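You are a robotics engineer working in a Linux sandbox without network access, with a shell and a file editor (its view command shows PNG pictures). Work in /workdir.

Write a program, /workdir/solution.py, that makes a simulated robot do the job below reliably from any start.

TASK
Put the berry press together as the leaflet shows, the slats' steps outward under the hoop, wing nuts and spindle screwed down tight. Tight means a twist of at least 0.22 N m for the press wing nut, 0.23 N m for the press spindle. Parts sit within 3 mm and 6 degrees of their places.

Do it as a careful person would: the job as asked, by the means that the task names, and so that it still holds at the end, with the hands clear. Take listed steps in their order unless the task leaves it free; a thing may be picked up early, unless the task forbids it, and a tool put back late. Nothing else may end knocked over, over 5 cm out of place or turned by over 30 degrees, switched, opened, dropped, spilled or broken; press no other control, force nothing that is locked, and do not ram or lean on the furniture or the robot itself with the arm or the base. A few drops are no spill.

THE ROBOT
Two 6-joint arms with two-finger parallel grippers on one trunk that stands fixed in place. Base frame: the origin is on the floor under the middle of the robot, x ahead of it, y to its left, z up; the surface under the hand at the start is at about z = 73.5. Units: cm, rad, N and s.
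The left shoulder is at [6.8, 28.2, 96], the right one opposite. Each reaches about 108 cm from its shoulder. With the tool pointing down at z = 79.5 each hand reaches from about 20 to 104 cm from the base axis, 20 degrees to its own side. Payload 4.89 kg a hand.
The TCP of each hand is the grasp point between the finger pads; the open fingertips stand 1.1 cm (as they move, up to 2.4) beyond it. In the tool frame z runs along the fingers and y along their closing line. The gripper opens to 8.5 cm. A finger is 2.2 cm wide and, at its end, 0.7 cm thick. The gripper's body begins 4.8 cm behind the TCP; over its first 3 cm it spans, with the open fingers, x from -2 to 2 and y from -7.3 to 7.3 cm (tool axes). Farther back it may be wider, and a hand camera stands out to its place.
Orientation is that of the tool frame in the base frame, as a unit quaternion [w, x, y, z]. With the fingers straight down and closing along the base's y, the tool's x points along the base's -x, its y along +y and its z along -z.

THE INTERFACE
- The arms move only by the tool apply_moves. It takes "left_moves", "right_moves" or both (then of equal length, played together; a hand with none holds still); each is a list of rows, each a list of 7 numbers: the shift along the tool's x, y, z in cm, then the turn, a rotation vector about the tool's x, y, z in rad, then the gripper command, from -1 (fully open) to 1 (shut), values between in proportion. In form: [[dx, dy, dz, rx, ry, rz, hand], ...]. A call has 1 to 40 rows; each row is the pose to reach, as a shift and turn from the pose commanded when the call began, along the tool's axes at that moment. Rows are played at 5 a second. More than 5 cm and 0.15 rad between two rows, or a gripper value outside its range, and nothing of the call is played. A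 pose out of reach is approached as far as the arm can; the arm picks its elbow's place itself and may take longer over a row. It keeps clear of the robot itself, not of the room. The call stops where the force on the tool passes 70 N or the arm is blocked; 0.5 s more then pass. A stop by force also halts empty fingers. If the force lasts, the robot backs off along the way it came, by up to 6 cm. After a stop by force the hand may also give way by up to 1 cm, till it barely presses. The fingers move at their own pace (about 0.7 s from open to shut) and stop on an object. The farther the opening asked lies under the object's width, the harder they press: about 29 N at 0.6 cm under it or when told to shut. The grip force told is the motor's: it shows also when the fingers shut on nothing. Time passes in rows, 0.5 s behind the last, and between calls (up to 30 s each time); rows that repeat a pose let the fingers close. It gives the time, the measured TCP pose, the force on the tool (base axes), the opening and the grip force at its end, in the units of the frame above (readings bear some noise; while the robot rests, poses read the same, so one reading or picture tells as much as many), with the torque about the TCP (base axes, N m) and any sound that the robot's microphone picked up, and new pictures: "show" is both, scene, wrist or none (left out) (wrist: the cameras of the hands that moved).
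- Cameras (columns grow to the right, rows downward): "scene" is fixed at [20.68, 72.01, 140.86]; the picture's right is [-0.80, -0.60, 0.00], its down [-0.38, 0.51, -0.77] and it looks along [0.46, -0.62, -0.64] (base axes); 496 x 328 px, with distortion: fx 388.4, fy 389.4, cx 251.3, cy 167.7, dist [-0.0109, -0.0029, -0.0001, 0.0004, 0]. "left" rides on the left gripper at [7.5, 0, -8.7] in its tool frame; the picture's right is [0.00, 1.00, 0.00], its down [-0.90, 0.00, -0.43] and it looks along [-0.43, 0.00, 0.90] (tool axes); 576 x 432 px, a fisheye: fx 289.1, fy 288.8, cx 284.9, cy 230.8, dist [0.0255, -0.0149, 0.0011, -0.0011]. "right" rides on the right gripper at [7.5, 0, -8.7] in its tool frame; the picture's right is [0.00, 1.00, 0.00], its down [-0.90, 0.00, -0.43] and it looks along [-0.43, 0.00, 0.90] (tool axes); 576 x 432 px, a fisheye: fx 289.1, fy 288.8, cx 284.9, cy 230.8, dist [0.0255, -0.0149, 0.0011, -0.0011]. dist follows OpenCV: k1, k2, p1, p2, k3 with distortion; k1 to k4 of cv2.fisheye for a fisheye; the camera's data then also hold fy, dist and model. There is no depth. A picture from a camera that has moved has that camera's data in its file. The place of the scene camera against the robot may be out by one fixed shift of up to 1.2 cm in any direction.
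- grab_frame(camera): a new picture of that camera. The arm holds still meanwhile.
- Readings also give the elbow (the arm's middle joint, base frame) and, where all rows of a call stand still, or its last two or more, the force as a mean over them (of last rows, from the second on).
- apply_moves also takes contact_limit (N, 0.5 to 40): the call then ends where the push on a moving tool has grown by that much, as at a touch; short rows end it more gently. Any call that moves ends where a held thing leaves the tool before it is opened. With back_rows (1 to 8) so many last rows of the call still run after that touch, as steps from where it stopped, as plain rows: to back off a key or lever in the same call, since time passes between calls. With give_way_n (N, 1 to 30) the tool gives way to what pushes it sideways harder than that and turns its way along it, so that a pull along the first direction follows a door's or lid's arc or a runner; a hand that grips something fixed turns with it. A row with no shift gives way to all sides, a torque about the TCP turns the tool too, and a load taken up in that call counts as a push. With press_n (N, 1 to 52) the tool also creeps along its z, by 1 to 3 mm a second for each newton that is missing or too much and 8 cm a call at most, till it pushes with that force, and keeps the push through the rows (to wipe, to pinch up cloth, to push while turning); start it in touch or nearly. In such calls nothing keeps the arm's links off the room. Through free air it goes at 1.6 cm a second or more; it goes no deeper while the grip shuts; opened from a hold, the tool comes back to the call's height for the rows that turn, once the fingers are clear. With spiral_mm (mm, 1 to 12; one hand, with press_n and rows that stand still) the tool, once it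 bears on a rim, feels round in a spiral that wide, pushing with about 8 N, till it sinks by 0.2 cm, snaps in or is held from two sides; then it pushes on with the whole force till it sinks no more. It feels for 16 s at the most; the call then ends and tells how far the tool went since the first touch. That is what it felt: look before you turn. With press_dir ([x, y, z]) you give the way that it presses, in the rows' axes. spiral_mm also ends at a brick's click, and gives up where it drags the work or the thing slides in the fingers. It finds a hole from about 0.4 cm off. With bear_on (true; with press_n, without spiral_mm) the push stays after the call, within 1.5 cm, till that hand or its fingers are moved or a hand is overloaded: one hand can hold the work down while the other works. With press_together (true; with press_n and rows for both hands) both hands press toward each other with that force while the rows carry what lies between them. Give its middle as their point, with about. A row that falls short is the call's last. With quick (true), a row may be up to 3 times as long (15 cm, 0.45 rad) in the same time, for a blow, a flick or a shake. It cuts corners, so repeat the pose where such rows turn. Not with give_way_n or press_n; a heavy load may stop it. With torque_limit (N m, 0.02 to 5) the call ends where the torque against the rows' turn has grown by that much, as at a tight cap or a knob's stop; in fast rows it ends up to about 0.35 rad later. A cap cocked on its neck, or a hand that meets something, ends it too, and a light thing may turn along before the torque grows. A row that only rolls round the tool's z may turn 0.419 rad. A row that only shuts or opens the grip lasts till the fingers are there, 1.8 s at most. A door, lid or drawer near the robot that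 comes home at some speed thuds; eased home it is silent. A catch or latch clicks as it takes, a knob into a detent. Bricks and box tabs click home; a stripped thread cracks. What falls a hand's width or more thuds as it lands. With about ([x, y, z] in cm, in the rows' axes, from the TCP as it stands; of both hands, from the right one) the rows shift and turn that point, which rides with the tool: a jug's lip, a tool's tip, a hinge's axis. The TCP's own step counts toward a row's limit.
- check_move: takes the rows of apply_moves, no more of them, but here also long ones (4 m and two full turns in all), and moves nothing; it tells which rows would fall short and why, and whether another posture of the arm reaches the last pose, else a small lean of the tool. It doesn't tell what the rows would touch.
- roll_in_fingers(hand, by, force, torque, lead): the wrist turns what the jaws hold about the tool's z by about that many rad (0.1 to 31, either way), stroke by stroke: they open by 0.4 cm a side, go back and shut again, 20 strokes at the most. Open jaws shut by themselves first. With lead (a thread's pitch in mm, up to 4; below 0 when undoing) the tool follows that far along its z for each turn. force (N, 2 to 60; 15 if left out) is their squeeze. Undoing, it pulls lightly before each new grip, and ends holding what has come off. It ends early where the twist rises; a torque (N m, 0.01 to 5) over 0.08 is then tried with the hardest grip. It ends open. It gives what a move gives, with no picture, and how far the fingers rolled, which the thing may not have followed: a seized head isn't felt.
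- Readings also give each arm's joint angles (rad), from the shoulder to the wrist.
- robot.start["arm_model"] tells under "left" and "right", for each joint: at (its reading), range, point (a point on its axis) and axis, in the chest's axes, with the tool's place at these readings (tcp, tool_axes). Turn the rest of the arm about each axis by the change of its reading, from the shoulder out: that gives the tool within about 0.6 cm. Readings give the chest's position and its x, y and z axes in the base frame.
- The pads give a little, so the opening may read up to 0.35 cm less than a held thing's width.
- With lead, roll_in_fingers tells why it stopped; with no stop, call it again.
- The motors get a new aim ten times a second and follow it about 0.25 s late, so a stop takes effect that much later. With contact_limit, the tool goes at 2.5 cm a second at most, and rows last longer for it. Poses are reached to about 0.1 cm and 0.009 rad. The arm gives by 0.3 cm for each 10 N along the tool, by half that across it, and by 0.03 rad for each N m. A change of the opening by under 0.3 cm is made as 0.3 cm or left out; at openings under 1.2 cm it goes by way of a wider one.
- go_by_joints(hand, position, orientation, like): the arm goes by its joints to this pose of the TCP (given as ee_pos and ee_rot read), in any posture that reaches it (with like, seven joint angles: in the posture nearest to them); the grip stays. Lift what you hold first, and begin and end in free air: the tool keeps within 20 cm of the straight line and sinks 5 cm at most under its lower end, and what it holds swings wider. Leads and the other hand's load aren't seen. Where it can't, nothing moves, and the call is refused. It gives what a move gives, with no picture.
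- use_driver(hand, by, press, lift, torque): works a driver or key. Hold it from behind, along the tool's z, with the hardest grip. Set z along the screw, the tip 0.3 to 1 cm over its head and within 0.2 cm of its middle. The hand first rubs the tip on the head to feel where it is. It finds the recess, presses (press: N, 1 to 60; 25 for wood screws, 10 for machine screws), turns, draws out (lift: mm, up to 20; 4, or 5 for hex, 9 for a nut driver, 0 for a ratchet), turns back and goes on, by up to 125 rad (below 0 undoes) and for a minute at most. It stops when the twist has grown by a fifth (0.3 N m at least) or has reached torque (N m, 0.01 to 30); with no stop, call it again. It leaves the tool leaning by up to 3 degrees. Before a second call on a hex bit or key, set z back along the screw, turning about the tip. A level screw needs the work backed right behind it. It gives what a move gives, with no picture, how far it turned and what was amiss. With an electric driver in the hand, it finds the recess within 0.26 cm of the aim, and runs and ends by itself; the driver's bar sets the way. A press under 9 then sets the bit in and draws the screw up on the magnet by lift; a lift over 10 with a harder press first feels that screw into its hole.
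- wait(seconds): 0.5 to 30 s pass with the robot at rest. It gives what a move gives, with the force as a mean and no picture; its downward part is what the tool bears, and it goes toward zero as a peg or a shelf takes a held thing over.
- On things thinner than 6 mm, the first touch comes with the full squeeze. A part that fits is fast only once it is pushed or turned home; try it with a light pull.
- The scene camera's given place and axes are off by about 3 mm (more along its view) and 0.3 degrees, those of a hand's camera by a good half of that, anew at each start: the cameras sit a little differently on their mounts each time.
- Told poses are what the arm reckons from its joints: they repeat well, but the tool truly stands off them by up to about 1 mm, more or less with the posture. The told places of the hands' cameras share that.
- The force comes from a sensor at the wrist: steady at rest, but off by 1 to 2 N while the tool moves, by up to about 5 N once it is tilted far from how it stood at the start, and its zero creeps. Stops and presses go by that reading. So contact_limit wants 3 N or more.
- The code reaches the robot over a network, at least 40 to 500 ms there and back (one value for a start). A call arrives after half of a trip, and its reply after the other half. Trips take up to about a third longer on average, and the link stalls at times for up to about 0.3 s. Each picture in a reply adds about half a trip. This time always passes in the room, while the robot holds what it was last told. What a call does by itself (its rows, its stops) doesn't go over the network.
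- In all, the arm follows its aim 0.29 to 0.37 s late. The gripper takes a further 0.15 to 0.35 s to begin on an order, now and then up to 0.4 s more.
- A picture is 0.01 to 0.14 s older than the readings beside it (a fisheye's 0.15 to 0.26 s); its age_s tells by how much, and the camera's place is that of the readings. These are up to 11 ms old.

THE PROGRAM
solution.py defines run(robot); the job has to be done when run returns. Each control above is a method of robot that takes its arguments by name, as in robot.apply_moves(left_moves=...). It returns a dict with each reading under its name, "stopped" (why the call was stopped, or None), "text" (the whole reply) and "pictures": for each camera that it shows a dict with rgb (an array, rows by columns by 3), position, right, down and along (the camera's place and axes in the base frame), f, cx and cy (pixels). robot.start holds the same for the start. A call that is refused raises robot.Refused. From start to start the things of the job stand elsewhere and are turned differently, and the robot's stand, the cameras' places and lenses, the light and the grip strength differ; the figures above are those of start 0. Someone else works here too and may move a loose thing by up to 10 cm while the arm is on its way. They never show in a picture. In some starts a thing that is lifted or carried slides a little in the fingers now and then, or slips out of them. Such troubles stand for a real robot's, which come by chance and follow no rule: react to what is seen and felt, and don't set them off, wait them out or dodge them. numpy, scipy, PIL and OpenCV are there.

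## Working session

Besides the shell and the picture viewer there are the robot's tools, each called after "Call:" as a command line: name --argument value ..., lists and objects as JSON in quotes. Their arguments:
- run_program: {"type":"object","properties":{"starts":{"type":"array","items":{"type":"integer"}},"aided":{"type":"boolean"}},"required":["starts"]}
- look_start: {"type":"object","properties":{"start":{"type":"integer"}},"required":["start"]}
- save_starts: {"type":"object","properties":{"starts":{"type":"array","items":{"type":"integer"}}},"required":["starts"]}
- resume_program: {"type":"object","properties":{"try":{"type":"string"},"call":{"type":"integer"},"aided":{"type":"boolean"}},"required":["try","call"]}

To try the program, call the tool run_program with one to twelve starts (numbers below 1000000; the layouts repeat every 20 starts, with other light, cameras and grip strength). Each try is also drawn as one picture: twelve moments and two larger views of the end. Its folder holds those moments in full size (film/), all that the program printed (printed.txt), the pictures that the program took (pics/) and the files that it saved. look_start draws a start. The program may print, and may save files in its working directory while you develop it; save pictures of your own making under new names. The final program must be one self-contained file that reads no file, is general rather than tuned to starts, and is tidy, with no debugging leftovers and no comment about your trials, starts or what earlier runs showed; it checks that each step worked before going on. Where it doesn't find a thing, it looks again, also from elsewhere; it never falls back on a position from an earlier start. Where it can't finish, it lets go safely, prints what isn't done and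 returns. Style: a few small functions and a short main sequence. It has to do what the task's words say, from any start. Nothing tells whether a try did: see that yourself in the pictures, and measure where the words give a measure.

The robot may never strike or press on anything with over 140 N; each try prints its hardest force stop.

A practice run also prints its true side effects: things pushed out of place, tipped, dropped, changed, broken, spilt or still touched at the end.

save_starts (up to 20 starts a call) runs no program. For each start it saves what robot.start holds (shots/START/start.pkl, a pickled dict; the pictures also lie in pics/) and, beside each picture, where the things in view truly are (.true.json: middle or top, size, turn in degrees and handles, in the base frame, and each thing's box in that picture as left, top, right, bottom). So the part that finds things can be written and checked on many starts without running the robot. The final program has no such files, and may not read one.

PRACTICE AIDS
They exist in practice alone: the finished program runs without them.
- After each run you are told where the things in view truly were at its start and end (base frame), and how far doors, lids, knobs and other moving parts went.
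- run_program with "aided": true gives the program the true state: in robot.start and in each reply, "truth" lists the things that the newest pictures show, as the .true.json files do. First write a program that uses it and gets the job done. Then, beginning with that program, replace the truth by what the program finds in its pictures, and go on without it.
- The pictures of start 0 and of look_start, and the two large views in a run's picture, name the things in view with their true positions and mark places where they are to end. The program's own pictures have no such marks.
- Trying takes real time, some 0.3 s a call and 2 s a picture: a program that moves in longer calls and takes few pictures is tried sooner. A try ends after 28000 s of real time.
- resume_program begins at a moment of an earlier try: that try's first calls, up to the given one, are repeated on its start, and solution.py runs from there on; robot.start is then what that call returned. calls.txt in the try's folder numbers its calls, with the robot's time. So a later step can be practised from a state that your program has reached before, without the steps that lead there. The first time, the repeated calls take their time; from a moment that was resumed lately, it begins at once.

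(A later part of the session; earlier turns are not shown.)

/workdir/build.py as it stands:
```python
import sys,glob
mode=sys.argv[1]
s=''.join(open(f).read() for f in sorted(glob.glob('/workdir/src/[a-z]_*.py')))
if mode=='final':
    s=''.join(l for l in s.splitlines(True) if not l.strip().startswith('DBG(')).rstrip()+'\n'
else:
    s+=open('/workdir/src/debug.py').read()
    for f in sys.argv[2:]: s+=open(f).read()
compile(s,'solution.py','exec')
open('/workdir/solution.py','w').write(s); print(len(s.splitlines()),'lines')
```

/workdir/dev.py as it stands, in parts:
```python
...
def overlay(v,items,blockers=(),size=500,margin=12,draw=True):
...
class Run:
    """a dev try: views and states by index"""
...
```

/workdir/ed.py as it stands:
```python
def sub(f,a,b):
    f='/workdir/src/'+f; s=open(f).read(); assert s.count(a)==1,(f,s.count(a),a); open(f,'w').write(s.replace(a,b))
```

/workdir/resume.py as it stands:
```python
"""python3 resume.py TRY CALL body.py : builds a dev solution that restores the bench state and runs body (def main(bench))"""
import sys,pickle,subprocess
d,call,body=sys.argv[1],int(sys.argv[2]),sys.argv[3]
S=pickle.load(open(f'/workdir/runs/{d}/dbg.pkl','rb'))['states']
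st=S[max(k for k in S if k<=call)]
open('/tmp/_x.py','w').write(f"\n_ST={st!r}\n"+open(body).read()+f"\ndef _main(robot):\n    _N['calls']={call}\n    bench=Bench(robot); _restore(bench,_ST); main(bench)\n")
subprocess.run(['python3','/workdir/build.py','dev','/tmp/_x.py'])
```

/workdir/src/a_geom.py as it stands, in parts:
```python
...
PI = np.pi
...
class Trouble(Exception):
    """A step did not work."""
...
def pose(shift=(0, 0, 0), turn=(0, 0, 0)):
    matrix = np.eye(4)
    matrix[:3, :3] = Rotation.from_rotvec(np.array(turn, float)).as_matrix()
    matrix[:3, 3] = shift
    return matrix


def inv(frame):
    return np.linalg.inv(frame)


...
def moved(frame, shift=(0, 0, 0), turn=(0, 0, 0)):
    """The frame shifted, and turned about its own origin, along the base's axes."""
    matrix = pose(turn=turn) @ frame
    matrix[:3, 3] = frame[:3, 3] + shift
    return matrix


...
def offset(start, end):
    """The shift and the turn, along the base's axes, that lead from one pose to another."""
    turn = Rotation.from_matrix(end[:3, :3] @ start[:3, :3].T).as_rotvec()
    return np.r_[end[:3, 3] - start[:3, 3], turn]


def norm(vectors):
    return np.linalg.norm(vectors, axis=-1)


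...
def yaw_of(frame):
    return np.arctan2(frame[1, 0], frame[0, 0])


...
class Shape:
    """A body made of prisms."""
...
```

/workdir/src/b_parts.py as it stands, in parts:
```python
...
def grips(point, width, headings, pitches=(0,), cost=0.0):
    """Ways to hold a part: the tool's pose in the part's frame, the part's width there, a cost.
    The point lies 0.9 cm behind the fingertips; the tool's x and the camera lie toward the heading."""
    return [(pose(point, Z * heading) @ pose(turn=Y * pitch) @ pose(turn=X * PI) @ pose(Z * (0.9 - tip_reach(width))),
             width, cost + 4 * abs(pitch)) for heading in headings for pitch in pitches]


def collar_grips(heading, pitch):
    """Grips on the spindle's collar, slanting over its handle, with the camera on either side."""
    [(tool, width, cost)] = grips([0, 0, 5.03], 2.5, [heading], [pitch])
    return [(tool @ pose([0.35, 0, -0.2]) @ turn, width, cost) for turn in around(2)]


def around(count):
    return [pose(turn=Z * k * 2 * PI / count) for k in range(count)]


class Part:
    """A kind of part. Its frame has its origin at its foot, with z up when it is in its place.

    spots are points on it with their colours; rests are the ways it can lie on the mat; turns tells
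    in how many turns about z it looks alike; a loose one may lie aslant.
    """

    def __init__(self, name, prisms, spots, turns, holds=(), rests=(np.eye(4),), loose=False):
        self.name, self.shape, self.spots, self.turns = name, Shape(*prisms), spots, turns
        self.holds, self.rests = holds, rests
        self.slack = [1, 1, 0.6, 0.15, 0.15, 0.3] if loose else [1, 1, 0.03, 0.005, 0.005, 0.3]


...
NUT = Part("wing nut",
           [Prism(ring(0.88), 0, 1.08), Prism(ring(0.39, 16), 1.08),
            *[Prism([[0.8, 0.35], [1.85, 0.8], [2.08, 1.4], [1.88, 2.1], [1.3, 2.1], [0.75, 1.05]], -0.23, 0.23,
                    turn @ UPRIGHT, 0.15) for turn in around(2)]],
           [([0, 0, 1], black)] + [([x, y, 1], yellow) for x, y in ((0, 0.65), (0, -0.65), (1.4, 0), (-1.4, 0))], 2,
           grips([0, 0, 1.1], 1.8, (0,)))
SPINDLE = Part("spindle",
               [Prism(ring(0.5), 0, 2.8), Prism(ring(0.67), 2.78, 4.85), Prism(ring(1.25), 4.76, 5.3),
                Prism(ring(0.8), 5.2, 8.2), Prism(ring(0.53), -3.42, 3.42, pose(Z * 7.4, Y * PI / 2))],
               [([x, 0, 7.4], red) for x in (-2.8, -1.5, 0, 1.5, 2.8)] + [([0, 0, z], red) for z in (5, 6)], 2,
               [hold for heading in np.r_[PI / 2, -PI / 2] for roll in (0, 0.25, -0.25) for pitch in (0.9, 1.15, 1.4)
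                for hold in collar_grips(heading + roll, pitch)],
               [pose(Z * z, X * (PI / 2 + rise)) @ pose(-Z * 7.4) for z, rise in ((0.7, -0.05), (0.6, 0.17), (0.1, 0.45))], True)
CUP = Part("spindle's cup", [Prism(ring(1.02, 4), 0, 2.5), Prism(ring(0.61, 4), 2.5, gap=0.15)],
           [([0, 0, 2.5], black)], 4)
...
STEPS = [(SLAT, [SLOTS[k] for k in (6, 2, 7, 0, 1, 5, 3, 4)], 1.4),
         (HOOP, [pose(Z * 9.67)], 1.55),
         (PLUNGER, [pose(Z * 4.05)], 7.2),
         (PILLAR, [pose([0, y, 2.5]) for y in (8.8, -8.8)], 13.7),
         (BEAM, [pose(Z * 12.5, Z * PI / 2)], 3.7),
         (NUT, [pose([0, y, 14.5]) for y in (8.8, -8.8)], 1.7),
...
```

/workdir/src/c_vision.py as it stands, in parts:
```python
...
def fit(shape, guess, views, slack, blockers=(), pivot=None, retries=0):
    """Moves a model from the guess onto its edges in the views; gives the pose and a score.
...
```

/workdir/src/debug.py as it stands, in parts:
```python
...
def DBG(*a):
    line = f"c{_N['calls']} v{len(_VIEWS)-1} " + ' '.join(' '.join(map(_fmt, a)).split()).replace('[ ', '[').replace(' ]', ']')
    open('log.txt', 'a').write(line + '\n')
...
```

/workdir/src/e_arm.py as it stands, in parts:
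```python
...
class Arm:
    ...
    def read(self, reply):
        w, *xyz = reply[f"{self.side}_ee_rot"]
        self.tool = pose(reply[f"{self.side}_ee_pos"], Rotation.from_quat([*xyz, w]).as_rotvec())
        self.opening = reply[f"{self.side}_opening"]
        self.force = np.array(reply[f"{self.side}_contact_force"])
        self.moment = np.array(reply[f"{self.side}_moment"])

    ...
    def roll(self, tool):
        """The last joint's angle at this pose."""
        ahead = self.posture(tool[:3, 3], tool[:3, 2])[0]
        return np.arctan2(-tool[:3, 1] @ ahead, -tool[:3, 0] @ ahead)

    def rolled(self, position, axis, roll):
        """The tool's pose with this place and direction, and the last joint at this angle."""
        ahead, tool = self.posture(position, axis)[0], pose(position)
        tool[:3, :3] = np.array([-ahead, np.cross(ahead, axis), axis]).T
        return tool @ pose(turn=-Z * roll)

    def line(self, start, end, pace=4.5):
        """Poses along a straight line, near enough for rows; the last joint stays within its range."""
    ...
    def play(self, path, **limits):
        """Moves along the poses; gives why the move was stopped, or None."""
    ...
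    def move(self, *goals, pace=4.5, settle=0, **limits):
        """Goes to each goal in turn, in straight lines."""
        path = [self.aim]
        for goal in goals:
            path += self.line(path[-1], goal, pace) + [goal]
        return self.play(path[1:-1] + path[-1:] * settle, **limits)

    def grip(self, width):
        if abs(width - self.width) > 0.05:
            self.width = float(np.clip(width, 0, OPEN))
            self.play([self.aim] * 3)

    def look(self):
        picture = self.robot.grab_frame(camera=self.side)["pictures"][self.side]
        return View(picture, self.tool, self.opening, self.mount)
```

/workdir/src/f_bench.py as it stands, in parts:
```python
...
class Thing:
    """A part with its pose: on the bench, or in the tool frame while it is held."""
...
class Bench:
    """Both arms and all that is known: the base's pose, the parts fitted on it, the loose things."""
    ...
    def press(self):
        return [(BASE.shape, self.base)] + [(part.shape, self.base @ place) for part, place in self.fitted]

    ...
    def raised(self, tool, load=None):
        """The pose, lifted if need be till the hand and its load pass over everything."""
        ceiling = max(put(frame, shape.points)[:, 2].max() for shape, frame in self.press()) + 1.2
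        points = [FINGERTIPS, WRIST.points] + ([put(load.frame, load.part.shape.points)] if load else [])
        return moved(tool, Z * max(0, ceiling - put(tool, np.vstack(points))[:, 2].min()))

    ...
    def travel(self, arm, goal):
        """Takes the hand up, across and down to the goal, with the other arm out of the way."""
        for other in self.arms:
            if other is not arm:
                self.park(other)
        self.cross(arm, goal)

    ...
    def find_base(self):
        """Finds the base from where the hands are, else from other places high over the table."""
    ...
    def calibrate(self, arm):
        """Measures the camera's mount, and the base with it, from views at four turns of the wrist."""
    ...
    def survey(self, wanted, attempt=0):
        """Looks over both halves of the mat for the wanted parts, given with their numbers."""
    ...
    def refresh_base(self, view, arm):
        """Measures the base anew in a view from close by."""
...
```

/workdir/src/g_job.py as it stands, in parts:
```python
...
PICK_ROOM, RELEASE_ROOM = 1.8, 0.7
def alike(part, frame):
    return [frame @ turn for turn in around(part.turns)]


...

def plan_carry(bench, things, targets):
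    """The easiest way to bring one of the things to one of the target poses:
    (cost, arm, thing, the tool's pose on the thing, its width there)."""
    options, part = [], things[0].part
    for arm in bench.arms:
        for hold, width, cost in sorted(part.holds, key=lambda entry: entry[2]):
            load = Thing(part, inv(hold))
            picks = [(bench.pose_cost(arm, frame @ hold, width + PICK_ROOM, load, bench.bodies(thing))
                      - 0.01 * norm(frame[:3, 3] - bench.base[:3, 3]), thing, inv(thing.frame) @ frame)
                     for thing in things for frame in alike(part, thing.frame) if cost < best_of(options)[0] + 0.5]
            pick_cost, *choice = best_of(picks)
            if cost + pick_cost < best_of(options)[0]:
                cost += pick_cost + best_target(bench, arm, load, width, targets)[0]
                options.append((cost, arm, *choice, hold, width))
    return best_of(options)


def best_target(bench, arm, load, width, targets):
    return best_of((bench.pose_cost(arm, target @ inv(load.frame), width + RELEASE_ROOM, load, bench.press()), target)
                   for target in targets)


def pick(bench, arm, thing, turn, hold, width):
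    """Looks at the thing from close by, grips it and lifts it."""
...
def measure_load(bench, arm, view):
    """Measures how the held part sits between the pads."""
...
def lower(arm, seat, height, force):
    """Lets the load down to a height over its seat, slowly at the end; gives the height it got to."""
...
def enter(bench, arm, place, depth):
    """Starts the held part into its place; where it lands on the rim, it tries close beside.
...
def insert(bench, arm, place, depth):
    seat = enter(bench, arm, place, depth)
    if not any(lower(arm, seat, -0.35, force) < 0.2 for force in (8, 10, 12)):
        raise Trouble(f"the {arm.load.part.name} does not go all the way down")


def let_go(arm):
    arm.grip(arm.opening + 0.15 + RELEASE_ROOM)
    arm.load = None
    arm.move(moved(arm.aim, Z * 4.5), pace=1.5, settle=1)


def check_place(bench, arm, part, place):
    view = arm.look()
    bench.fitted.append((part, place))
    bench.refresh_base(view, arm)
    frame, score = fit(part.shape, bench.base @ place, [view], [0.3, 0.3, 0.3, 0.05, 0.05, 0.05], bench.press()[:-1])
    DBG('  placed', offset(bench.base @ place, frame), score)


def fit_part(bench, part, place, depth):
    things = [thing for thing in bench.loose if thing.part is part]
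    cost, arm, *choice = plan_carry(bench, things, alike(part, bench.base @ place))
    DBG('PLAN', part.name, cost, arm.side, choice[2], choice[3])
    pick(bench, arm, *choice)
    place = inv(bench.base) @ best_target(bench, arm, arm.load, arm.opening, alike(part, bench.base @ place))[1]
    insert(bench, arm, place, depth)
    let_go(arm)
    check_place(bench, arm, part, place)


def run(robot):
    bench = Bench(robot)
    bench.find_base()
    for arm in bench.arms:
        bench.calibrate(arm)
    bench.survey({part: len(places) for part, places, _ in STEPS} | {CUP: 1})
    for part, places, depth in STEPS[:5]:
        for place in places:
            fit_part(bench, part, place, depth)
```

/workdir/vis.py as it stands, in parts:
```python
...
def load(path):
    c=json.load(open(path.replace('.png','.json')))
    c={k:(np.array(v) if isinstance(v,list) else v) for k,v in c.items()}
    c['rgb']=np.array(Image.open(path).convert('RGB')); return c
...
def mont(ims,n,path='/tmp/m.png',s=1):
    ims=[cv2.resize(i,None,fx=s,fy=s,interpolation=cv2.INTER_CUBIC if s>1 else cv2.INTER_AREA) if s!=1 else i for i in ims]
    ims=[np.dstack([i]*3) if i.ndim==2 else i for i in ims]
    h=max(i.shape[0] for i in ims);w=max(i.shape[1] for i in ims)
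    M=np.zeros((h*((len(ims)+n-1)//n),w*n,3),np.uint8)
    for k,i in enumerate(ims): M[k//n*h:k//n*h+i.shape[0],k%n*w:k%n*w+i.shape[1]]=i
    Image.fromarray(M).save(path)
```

```bash
cd /workdir
python3 - <<'E'
exec(open('/workdir/ed.py').read())
sub('b_parts.py','''    spots are points on it with their colours; rests are the ways it can lie on the mat; turns tells
    in how many turns about z it looks alike; a loose one may lie aslant.
    """

    def __init__(self, name, prisms, spots, turns, holds=(), rests=(np.eye(4),), loose=False):
        self.name, self.shape, self.spots, self.turns = name, Shape(*prisms), spots, turns
        self.holds, self.rests = holds, rests
''','''    spots are points on it with their colours; turns tells in how many turns about z it looks alike;
    holds are the grips for fitting it, spare_holds those that only serve to stand it up; rests are
    the ways it can lie on the mat; a loose one may lie aslant; lead is the pitch of its thread.
    """

    def __init__(self, name, prisms, spots, turns, holds=(), rests=(np.eye(4),), loose=False, spare_holds=(), lead=0):
        self.name, self.shape, self.spots, self.turns = name, Shape(*prisms), spots, turns
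        self.holds, self.spare_holds, self.rests, self.lead = holds, spare_holds, rests, lead
''')
sub('b_parts.py','''           grips([0, 0, 1.1], 1.8, (0,)))''','''           grips([0, 0, 1.25], 1.8, (0,)), lead=0.125)''')
sub('b_parts.py','''               [hold for heading in np.r_[PI / 2, -PI / 2] for roll in (0, 0.25, -0.25) for pitch in (0.9, 1.15, 1.4)
                for hold in collar_grips(heading + roll, pitch)],
''','''               grips([0, 0, 7.3], 1.6, (0,)),
''')
sub('b_parts.py','''(0.1, 0.45))], True)''','''(0.1, 0.45))], True,
               [hold for heading in (PI / 2, -PI / 2) for roll in (0, 0.25, -0.25) for pitch in (0.9, 1.15, 1.4)
                for hold in collar_grips(heading + roll, pitch)], lead=0.3)''')
sub('e_arm.py','''    def grip(self, width):''','''    def twist(self, point, angle, sink=0.0, pace=0.4, **limits):
        """Turns the hand clockwise about the upright line through the point."""
        pivot = pose(point)
        return self.play([pivot @ pose(-Z * sink * share, -Z * angle * share) @ inv(pivot) @ self.aim
                          for share in np.linspace(0, 1, int(abs(angle) / pace) + 2)[1:]], **limits)

    def grip(self, width):''')
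s=open('src/g_job.py').read()
s=s.replace('''def plan_carry(bench, things, targets):''','''def plan_carry(bench, things, holds, targets):''').replace("sorted(part.holds, key","sorted(holds, key")
a=s.index('def let_go'); 
s=s[:a]+'''def let_go(arm):
    arm.grip(arm.opening + 0.15 + RELEASE_ROOM)
    arm.load = None
    arm.move(arm.aim @ pose(-Z * 4.5), pace=1.5, settle=1)


def check_place(bench, arm, part, place):
    view = arm.look()
    bench.fitted.append((part, place))
    bench.refresh_base(view, arm)
    frame, score = fit(part.shape, bench.base @ place, [view], [0.3, 0.3, 0.3, 0.05, 0.05, 0.05], bench.press()[:-1])
    DBG('  placed', offset(bench.base @ place, frame), score)


# ---------------------------------------------------------------- screwing

TIGHT = 0.34


def tighten(arm, axis, idle):
    """Turns on in small steps; tells whether the twist has reached the aim."""
    while arm.roll(arm.aim) > -2.85:
        arm.twist(axis, 0.06)
        twist = arm.moment[2] - idle
        DBG('  twist', twist, arm.roll(arm.tool), arm.opening)
        if twist > TIGHT:
            return True
    return False


def regrip(arm, part, axis, height):
    """Opens wide, takes the wrist half a turn back, and grips the part on its thread again."""
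    hold, width, _ = part.holds[0]
    arm.grip(2 * norm(part.shape.points[:, :2]).max() + 1.1)
    arm.load, arm.aim = None, arm.tool
    arm.move(arm.rolled(axis + Z * (height + hold[2, 3]), -Z, arm.roll(arm.aim)))
    arm.twist(axis, -PI)
    idle = arm.force, arm.moment[2]
    arm.grip(0)
    if abs(arm.opening + 0.1 - width) > 0.4:
        raise Trouble(f"the fingers missed the {part.name}")
    return idle


def screw_down(bench, arm, place, depth):
    """Sets the held part on its thread and turns it, half a turn at a time, till it is tight."""
    part, axis = arm.load.part, (bench.base @ place)[:3, 3]
    wound = arm.rolled(axis, -Z, 2.7) @ arm.load.frame
    seat = enter(bench, arm, pose(place[:3, 3], Z * (yaw_of(wound) - yaw_of(bench.base))), depth)
    idle_force, idle_twist, axis = arm.force, arm.moment[2], (seat @ arm.load.frame)[:3, 3]
    lower(arm, seat, 0, 4)
    arm.twist(axis, arm.roll(arm.aim) + PI / 2, pace=0.145, press_n=4, torque_limit=0.15)
    height = offset(seat, arm.tool)[2]
    for _ in range(int(2 * height / part.lead) + 8):
        DBG('  stroke', height, arm.tool[2, 3] - seat[2, 3], arm.force - idle_force, arm.moment, arm.opening)
        axis = axis + (arm.force - idle_force) * [0.007, 0.007, 0]
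        idle_force, idle_twist = regrip(arm, part, axis, height)
        height = max(0.1, height - part.lead / 2)
        if arm.twist(axis, arm.roll(arm.aim) + PI / 2, part.lead / 2, torque_limit=0.12) and tighten(arm, axis, idle_twist):
            return pose(place[:3, 3], Z * (yaw_of(arm.tool) - yaw_of(bench.base)))
    raise Trouble(f"the {part.name} does not get tight")


# ---------------------------------------------------------------- the job

def set_down(bench, arm, target):
    """Stands the held part at a stopover: on the mat, or the spindle loosely in the beam."""
    seat = target @ inv(arm.load.frame)
    if target[2, 3] > bench.base[2, 3] + 10:
        seat = enter(bench, arm, inv(bench.base) @ target, 2.8)
    else:
        bench.travel(arm, moved(seat, Z * 1.5))
    lower(arm, seat, -2, 3)
    bench.loose.append(Thing(arm.load.part, arm.tool @ arm.load.frame))
    let_go(arm)


def stopovers(bench, part):
    if part is SPINDLE:
        return [bench.base @ pose(Z * 12.5) @ turn for turn in around(16)]
    return [bench.base @ pose([-15, y, 0]) @ turn for y in (-8, 8) for turn in around(8)]


def fetch(bench, part, place):
    """Gets a part into a hand that can fit it, if need be by way of a stopover; gives that arm."""
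    for _ in range(3):
        things = [thing for thing in bench.loose if thing.part is part]
        if not things:
            raise Trouble(f"no {part.name} was found")
        targets = [bench.base @ place @ turn for turn in around(4 if part.lead else part.turns)]
        cost, arm, *choice = plan_carry(bench, things, part.holds, targets)
        DBG('PLAN', part.name, cost, arm and arm.side, *choice[2:])
        if cost < 8:
            pick(bench, arm, *choice)
            return arm
        cost, arm, *choice = plan_carry(bench, things, [*part.holds, *part.spare_holds], stopovers(bench, part))
        DBG('RELAY', part.name, cost, arm and arm.side, *choice[2:])
        if cost > 30:
            break
        pick(bench, arm, *choice)
        set_down(bench, arm, best_target(bench, arm, arm.load, arm.opening, stopovers(bench, part))[1])
    raise Trouble(f"no hand gets at the {part.name}")


def fit_part(bench, part, place, depth):
    arm = fetch(bench, part, place)
    if part.lead:
        place = screw_down(bench, arm, place, depth)
    else:
        place = inv(bench.base) @ best_target(bench, arm, arm.load, arm.opening, alike(part, bench.base @ place))[1]
        insert(bench, arm, place, depth)
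    let_go(arm)
    check_place(bench, arm, part, place)


def run(robot):
    bench = Bench(robot)
    bench.find_base()
    for arm in bench.arms:
        bench.calibrate(arm)
    bench.survey({part: len(places) for part, places, _ in STEPS} | {CUP: 1})
    for part, places, depth in STEPS:
        for place in places:
            fit_part(bench, part, place, depth)

'''
open('src/g_job.py','w').write(s)
E
cat > /tmp/b.py <<'E'
def main(bench):
    arm=bench.arms[1]
    part, places, depth = STEPS[5]
    place=pose(places[0][:3, 3], Z * (yaw_of(arm.tool) - yaw_of(bench.base)))
    let_go(arm); check_place(bench,arm,part,place)
    fit_part(bench,part,places[1],depth)
    part, places, depth = STEPS[6]
    fit_part(bench,part,places[0],depth)
E
python3 resume.py 018_start0 386 /tmp/b.py
```

```text
1066 lines
```

Call:
resume_program --try "018_start0" --call 386

```text
start 0: the program crashed; ended at 920 s after 89 calls; force stops 0; side effects: none; picture: runs/019_start0/film.png
truly, at the start (base frame, cm): berry press base middle [66.4, 6.5, 82.5], turned -90.0 degrees; basket slat middle [67.5, 46.0, 78.6], turned 180.0 degrees; basket slat middle [67.5, 39.2, 78.6], turned 180.0 degrees; basket slat middle [67.5, 32.4, 78.6], turned 180.0 degrees; basket slat middle [67.5, 25.6, 78.6], turned 180.0 degrees; basket slat middle [75.0, 46.0, 78.6], turned 180.0 degrees; basket slat middle [75.0, 39.2, 78.6], turned 180.0 degrees; basket slat middle [75.0, 32.4, 78.6], turned 180.0 degrees; basket slat middle [75.0, 25.6, 78.6], turned 180.0 degrees; basket hoop middle [56.7, 39.2, 75.5], turned 78.0 degrees; pressing plunger middle [73.0, -16.0, 77.5], turned -90.0 degrees; press pillar middle [74.5, -25.5, 79.4], turned -90.0 degrees; press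 pillar middle [74.5, -32.5, 79.4], turned -90.0 degrees; press beam middle [51.5, -22.5, 76.6], turned -90.0 degrees; press wing nut middle [60.9, -26.4, 75.4], turned 33.0 degrees; press wing nut middle [57.4, -20.7, 75.4], turned -151.0 degrees
truly, at the end (base frame, cm): berry press base middle [66.5, 6.5, 82.5], turned -90.0 degrees; basket slat middle [67.6, 11.0, 81.3], turned 89.0 degrees; basket slat middle [70.8, 3.1, 81.2], turned -46.0 degrees; basket slat middle [70.9, 9.7, 81.3], turned 45.0 degrees; basket slat middle [64.3, 9.8, 81.2], turned 135.0 degrees; basket slat middle [67.5, 1.9, 81.2], turned -90.0 degrees; basket slat middle [62.9, 6.6, 81.2], turned 180.0 degrees; basket slat middle [64.2, 3.2, 81.2], turned -135.0 degrees; basket hoop middle [67.5, 6.3, 84.6], turned 90.0 degrees; pressing plunger middle [67.5, 6.4, 81.5], turned -61.0 degrees; press pillar middle [67.5, -2.4, 82.0], turned -113.0 degrees; press pillar middle [67.6, 15.3, 82.0], turned -53.0 degrees; press beam middle [67.6, 6.5, 88.4], turned -91.0 degrees; press wing nut middle [67.5, -2.3, 90.0], turned 157.0 degrees; press wing nut middle [67.6, 15.3, 90.0], turned -139.0 degrees; press spindle middle [68.2, -24.3, 75.9], turned -63.0 degrees
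Traceback (most recent call last):
  File "solution.py", line 1047, in run
    try: _main(_Spy(robot))
         ~~~~~^^^^^^^^^^^^^
  File "solution.py", line 1066, in _main
    bench=Bench(robot); _restore(bench,_ST); main(bench)
                                             ~~~~^^^^^^^
  File "solution.py", line 1062, in main
    fit_part(bench,part,places[0],depth)
    ~~~~~~~~^^^^^^^^^^^^^^^^^^^^^^^^^^^^
  File "solution.py", line 976, in fit_part
    arm = fetch(bench, part, place)
  File "solution.py", line 971, in fetch
    set_down(bench, arm, best_target(bench, arm, arm.load, arm.opening, stopovers(bench, part))[1])
    ~~~~~~~~^^^^^^^^^^^^^^^^^^^^^^^^^^^^^^^^^^^^^^^^^^^^^^^^^^^^^^^^^^^^^^^^^^^^^^^^^^^^^^^^^^^^^^^
  File "solution.py", line 940, in set_down
    seat = enter(bench, arm, inv(bench.base) @ target, 2.8)
  File "solution.py", line 855, in enter
    hover = line_up(bench, arm, moved(place, Z * (depth + 0.8)))
  File "solution.py", line 829, in line_up
    bench.travel(arm, bench.base @ place @ inv(arm.load.frame))
    ~~~~~~~~~~~~^^^^^^^^^^^^^^^^^^^^^^^^^^^^^^^^^^^^^^^^^^^^^^^
  File "solution.py", line 669, in travel
    self.cross(arm, goal)
    ~~~~~~~~~~^^^^^^^^^^^
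  File "solution.py", line 681, in cross
    raise Trouble(f"the {arm.side} arm {stop}")
<run_path>.Trouble: the right arm stopped in row 9 (right hand): the held thing left the tool; the commanded pose is now the measured one
```

```bash
cd /workdir; grep -v -e slip -e " base " runs/019_start0/log.txt | cut -c1-200
```

```text
c389 v0 placed [0.03 -0. -0.01]d[0.2 -0.2 0.5] 0.43
c389 v0 PLAN wing nut 3.95 right [0. 0. 2.78]r[0. 0. 180.] 1.80
c391 v1 pick wing nut right [60.97 -26.4 74.29]r[-147.2 0. -0.] [0.02 0.03 -0.]d[0. -0. 0.1] 0.72
c394 v1 gripped [-0.01 0.01 0.04]d[0.2 0.1 0.5] 1.79 [-0.8 -0.6 0.4]
c396 v2 held [0.01 -0. 0.]d[0. -0. 0.] 0.67 1.79
c398 v3 held [0. 0. 0.]d[0. 0. 0.] 0.54 1.79
c398 v3 miss [0.04 -0.16 -0.01]d[0. 0.2 -0.5] lag [0. 0. 0.]d[-0. -0.2 0.2]
c400 v4 held [0. -0.01 0.]d[0. -0. -0.] 0.51 1.79
c400 v4 miss [0.05 0.02 -0.02]d[0. 0.2 -0.5] lag [-0.08 -0.01 0.03]d[-0. -0.2 0.5]
c402 v4 lowered [-0. 0. 1.1]d[-0. -0.2 0.5] [-0.9 -1.1 0.1] [0.16 -0.12 -0.01]
c403 v4 lowered [-0.04 0.01 0.77]d[-0. -0.2 0.5] [-1.1 -1.2 0.3] [0.19 -0.08 0.02]
c404 v4 stroke 0.70 0.70 [-1.4 -0.8 4.8] [0.17 -0.12 0.06] 1.79
c409 v4 stroke 0.64 0.39 [-1.9 2.3 -0.2] [0.18 -0.22 0.05] 1.79
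c414 v4 stroke 0.58 0.49 [1.8 -1.3 0.3] [0.04 -0.02 0.04] 1.79
c419 v4 stroke 0.52 0.49 [-0.6 0.2 -0.4] [0.17 -0.2 0.01] 1.79
c424 v4 stroke 0.45 0.41 [-0.1 0.1 -0.3] [0.06 -0.13 0.02] 1.79
c429 v4 stroke 0.39 0.38 [0. -0.3 2.7] [0.11 -0.02 0.03] 1.79
c434 v4 stroke 0.33 0.31 [1.5 -2.3 -0.3] [0.17 -0.18 0.07] 1.79
c439 v4 stroke 0.27 0.18 [-0.9 2.3 0.3] [0.17 -0.07 0.06] 1.79
c444 v4 stroke 0.20 0.15 [-1.7 2.3 -0.3] [0.17 -0.12 0.05] 1.79
c449 v4 stroke 0.14 0.13 [2.4 -2.9 -0.2] [0.09 -0.16 0.02] 1.79
c454 v4 stroke 0.10 0.05 [1.4 -2.9 0.2] [0.15 -0.09 0.02] 1.79
c459 v4 TEXT ['stopped in row 8 (right hand): the torque grew by the amount asked; the commanded pose is now the measured one']
c460 v4 twist -0.06 -1.08 1.68
c461 v4 twist 0.06 -1.13 1.68
c462 v4 twist 0.18 -1.18 1.68
c463 v4 twist 0.31 -1.24 1.71
c464 v4 twist 0.47 -1.30 1.71
c467 v5 placed [-0.06 -0.03 -0.03]d[-0.2 0.4 0.6] 0.43
c467 v5 PLAN spindle inf None
c467 v5 RELAY spindle 8.22 right [0. 1.56 5.82]r[90. 51.6 180.] 2.50
c469 v6 pick spindle right [56.16 -35.93 76.25]r[162.8 -1.4 96.4] [0.03 -0.07 -0.18]d[2.4 -1.2 0.3] 0.64
c472 v6 gripped [0. 0.02 0.05]d[-0. 0.1 0.8] 2.55 [-1.1 -1.5 1.]
c474 v7 held [-0.01 -0.01 -0.]d[0. -0. -0.] 0.50 2.55
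c475 v7 TEXT ['heard: thud', 'stopped in row 9 (right hand): the held thing left the tool; the commanded pose is now the measured one']
c475 v7 CRASH Traceback (most recent call last): File "solution.py", line 1047, in run try: _main(_Spy(robot)) ~~~~~^^^^^^^^^^^^^ File "solution.py", line 1066, in _main bench=Bench(robot); _restore(b
c475 v7 END real 277.97 cpu 6.66
```

```bash
cd /workdir && cat > /tmp/t.py <<'E'
exec(open('dev.py').read())
R=Run('runs/019_start0')
ims=[]
v=R.view(5); b=R.bench(467)
ims.append(overlay(v,[(NUT.shape,b.base@b.fitted[-1][1])],size=400))
v=R.view(6); b=R.bench(470)
ims.append(overlay(v,[(SPINDLE.shape,[t.frame for t in b.loose if t.part is SPINDLE][0])],size=400,margin=40))
v=R.view(7); b=R.bench(474)
ims.append(overlay(v,[(SPINDLE.shape,v.tool@b.arms[1].load.frame)],size=400))
mont(ims,3)
E
python3 - < /tmp/t.py
```

```text
(no output)
```

View /tmp/m.png

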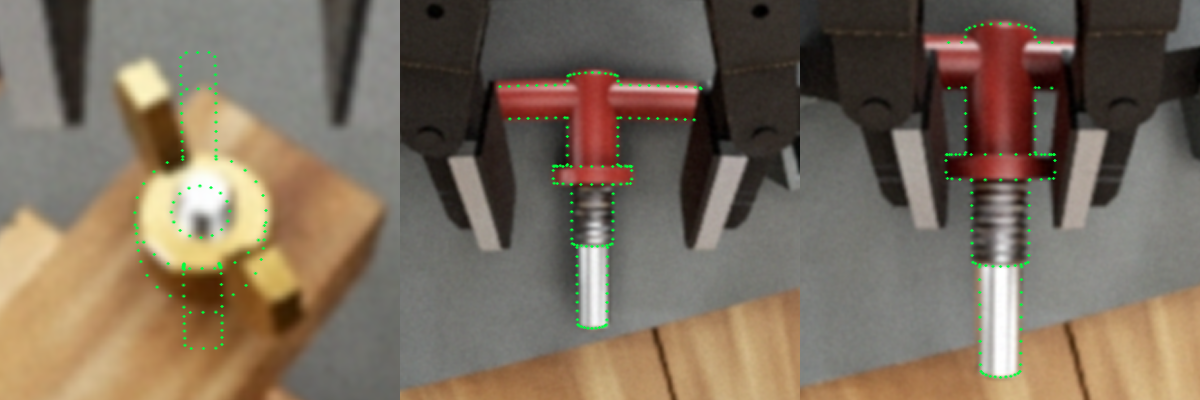

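```bash
cd /workdir && cat > /tmp/b.py <<'E'
def main(bench):
    arm=bench.arms[1]
    target=best_target(bench, arm, arm.load, arm.opening, stopovers(bench, SPINDLE))[1]
    goal=moved(target,Z*3.6)@inv(arm.load.frame)
    up, over = bench.raised(arm.aim, arm.load), bench.raised(goal, arm.load)
    level = [bench.raised(tool, arm.load) for tool in arm.line(up, over, 4)]
    path=arm.line(arm.aim, up) + [up] + level + [over]
    DBG(len(arm.line(arm.aim, up)),len(path),arm.aim,goal)
    for i in range(0,len(path),3):
        arm.play(path[i:i+3]); DBG(i,arm.tool,arm.opening)
        measure_load(bench,arm,arm.look())
    set_down(bench,arm,target)
    part, places, depth = STEPS[6]
    arm=fetch(bench,part,places[0])
E
python3 resume.py 019_start0 474 /tmp/b.py
```

```text
1072 lines
```

Call:
resume_program --try "019_start0" --call 474

```text
start 0: the program crashed; ended at 917 s after 2 calls; force stops 0; side effects: none; picture: runs/020_start0/film.png
truly, at the start (base frame, cm): berry press base middle [66.4, 6.5, 82.5], turned -90.0 degrees; basket slat middle [67.5, 46.0, 78.6], turned 180.0 degrees; basket slat middle [67.5, 39.2, 78.6], turned 180.0 degrees; basket slat middle [67.5, 32.4, 78.6], turned 180.0 degrees; basket slat middle [67.5, 25.6, 78.6], turned 180.0 degrees; basket slat middle [75.0, 46.0, 78.6], turned 180.0 degrees; basket slat middle [75.0, 39.2, 78.6], turned 180.0 degrees; basket slat middle [75.0, 32.4, 78.6], turned 180.0 degrees; basket slat middle [75.0, 25.6, 78.6], turned 180.0 degrees; basket hoop middle [56.7, 39.2, 75.5], turned 78.0 degrees; pressing plunger middle [73.0, -16.0, 77.5], turned -90.0 degrees; press pillar middle [74.5, -25.5, 79.4], turned -90.0 degrees; press pillar middle [74.5, -32.5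, 79.4], turned -90.0 degrees; press beam middle [51.5, -22.5, 76.6], turned -90.0 degrees; press wing nut middle [60.9, -26.4, 75.4], turned 33.0 degrees; press wing nut middle [57.4, -20.7, 75.4], turned -151.0 degrees
truly, at the end (base frame, cm): berry press base middle [66.5, 6.5, 82.5], turned -90.0 degrees; basket slat middle [67.6, 11.0, 81.3], turned 90.0 degrees; basket slat middle [70.8, 3.2, 81.2], turned -46.0 degrees; basket slat middle [70.9, 9.7, 81.3], turned 45.0 degrees; basket slat middle [64.3, 9.8, 81.2], turned 135.0 degrees; basket slat middle [67.5, 1.9, 81.2], turned -90.0 degrees; basket slat middle [62.9, 6.6, 81.2], turned 180.0 degrees; basket slat middle [72.2, 6.5, 81.2], turned 0.0 degrees; basket slat middle [64.3, 3.2, 81.2], turned -135.0 degrees; basket hoop middle [67.5, 6.3, 84.6], turned 90.0 degrees; pressing plunger middle [67.5, 6.5, 81.5], turned -61.0 degrees; press pillar middle [67.5, -2.4, 82.0], turned -113.0 degrees; press pillar middle [67.6, 15.4, 82.0], turned -53.0 degrees; press beam middle [67.6, 6.6, 88.4], turned -90.0 degrees; press wing nut middle [63.3, -17.6, 75.4], turned 59.0 degrees; press wing nut middle [67.6, 15.3, 90.0], turned -139.0 degrees
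Traceback (most recent call last):
  File "solution.py", line 1047, in run
    try: _main(_Spy(robot))
         ~~~~~^^^^^^^^^^^^^
  File "solution.py", line 1072, in _main
    bench=Bench(robot); _restore(bench,_ST); main(bench)
                                             ~~~~^^^^^^^
  File "solution.py", line 1065, in main
    measure_load(bench,arm,arm.look())
    ~~~~~~~~~~~~^^^^^^^^^^^^^^^^^^^^^^
  File "solution.py", line 823, in measure_load
    raise Trouble(f"the {part.name} is not in the fingers")
<run_path>.Trouble: the spindle is not in the fingers
```

```bash
cd /workdir; grep -v -e held  runs/020_start0/log.txt | cut -c1-200
```

```text
c474 v-1 4 23 [57.94 -30.25 80.65]r[-105.8 -44.8 178.] [66.03 6.44 96.2]r[179.9 51.6 180.]
c475 v-1 0 [40.47 2.73 89.29]r[145.8 -44.6 178.1] 0.00
c476 v0 slip? [0.01 -0. 0.04]d[0. -0.5 -0.] 0.24
c476 v0 CRASH Traceback (most recent call last): File "solution.py", line 1047, in run try: _main(_Spy(robot)) ~~~~~^^^^^^^^^^^^^ File "solution.py", line 1072, in _main bench=Bench(robot); _restore(b
c476 v0 END real 2.65 cpu 0.33
```

```bash
cd /workdir && python3 - <<'E'
exec(open('/workdir/ed.py').read())
sub('g_job.py','''        if arm.twist(axis, arm.roll(arm.aim) + PI / 2, part.lead / 2, torque_limit=0.12) and tighten(arm, axis, idle_twist):
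''','''        pace = 0.4 if height > 0.22 + part.lead / 2 else 0.145
        stop = arm.twist(axis, arm.roll(arm.aim) + PI / 2, part.lead / 2, pace, torque_limit=0.12)
        if stop and tighten(arm, axis, idle_twist):
''')
sub('g_job.py','arm.twist(axis, 0.06)','arm.twist(axis, 0.05)')
E
python3 build.py dev; nproc
```

```text
1054 lines
2
```

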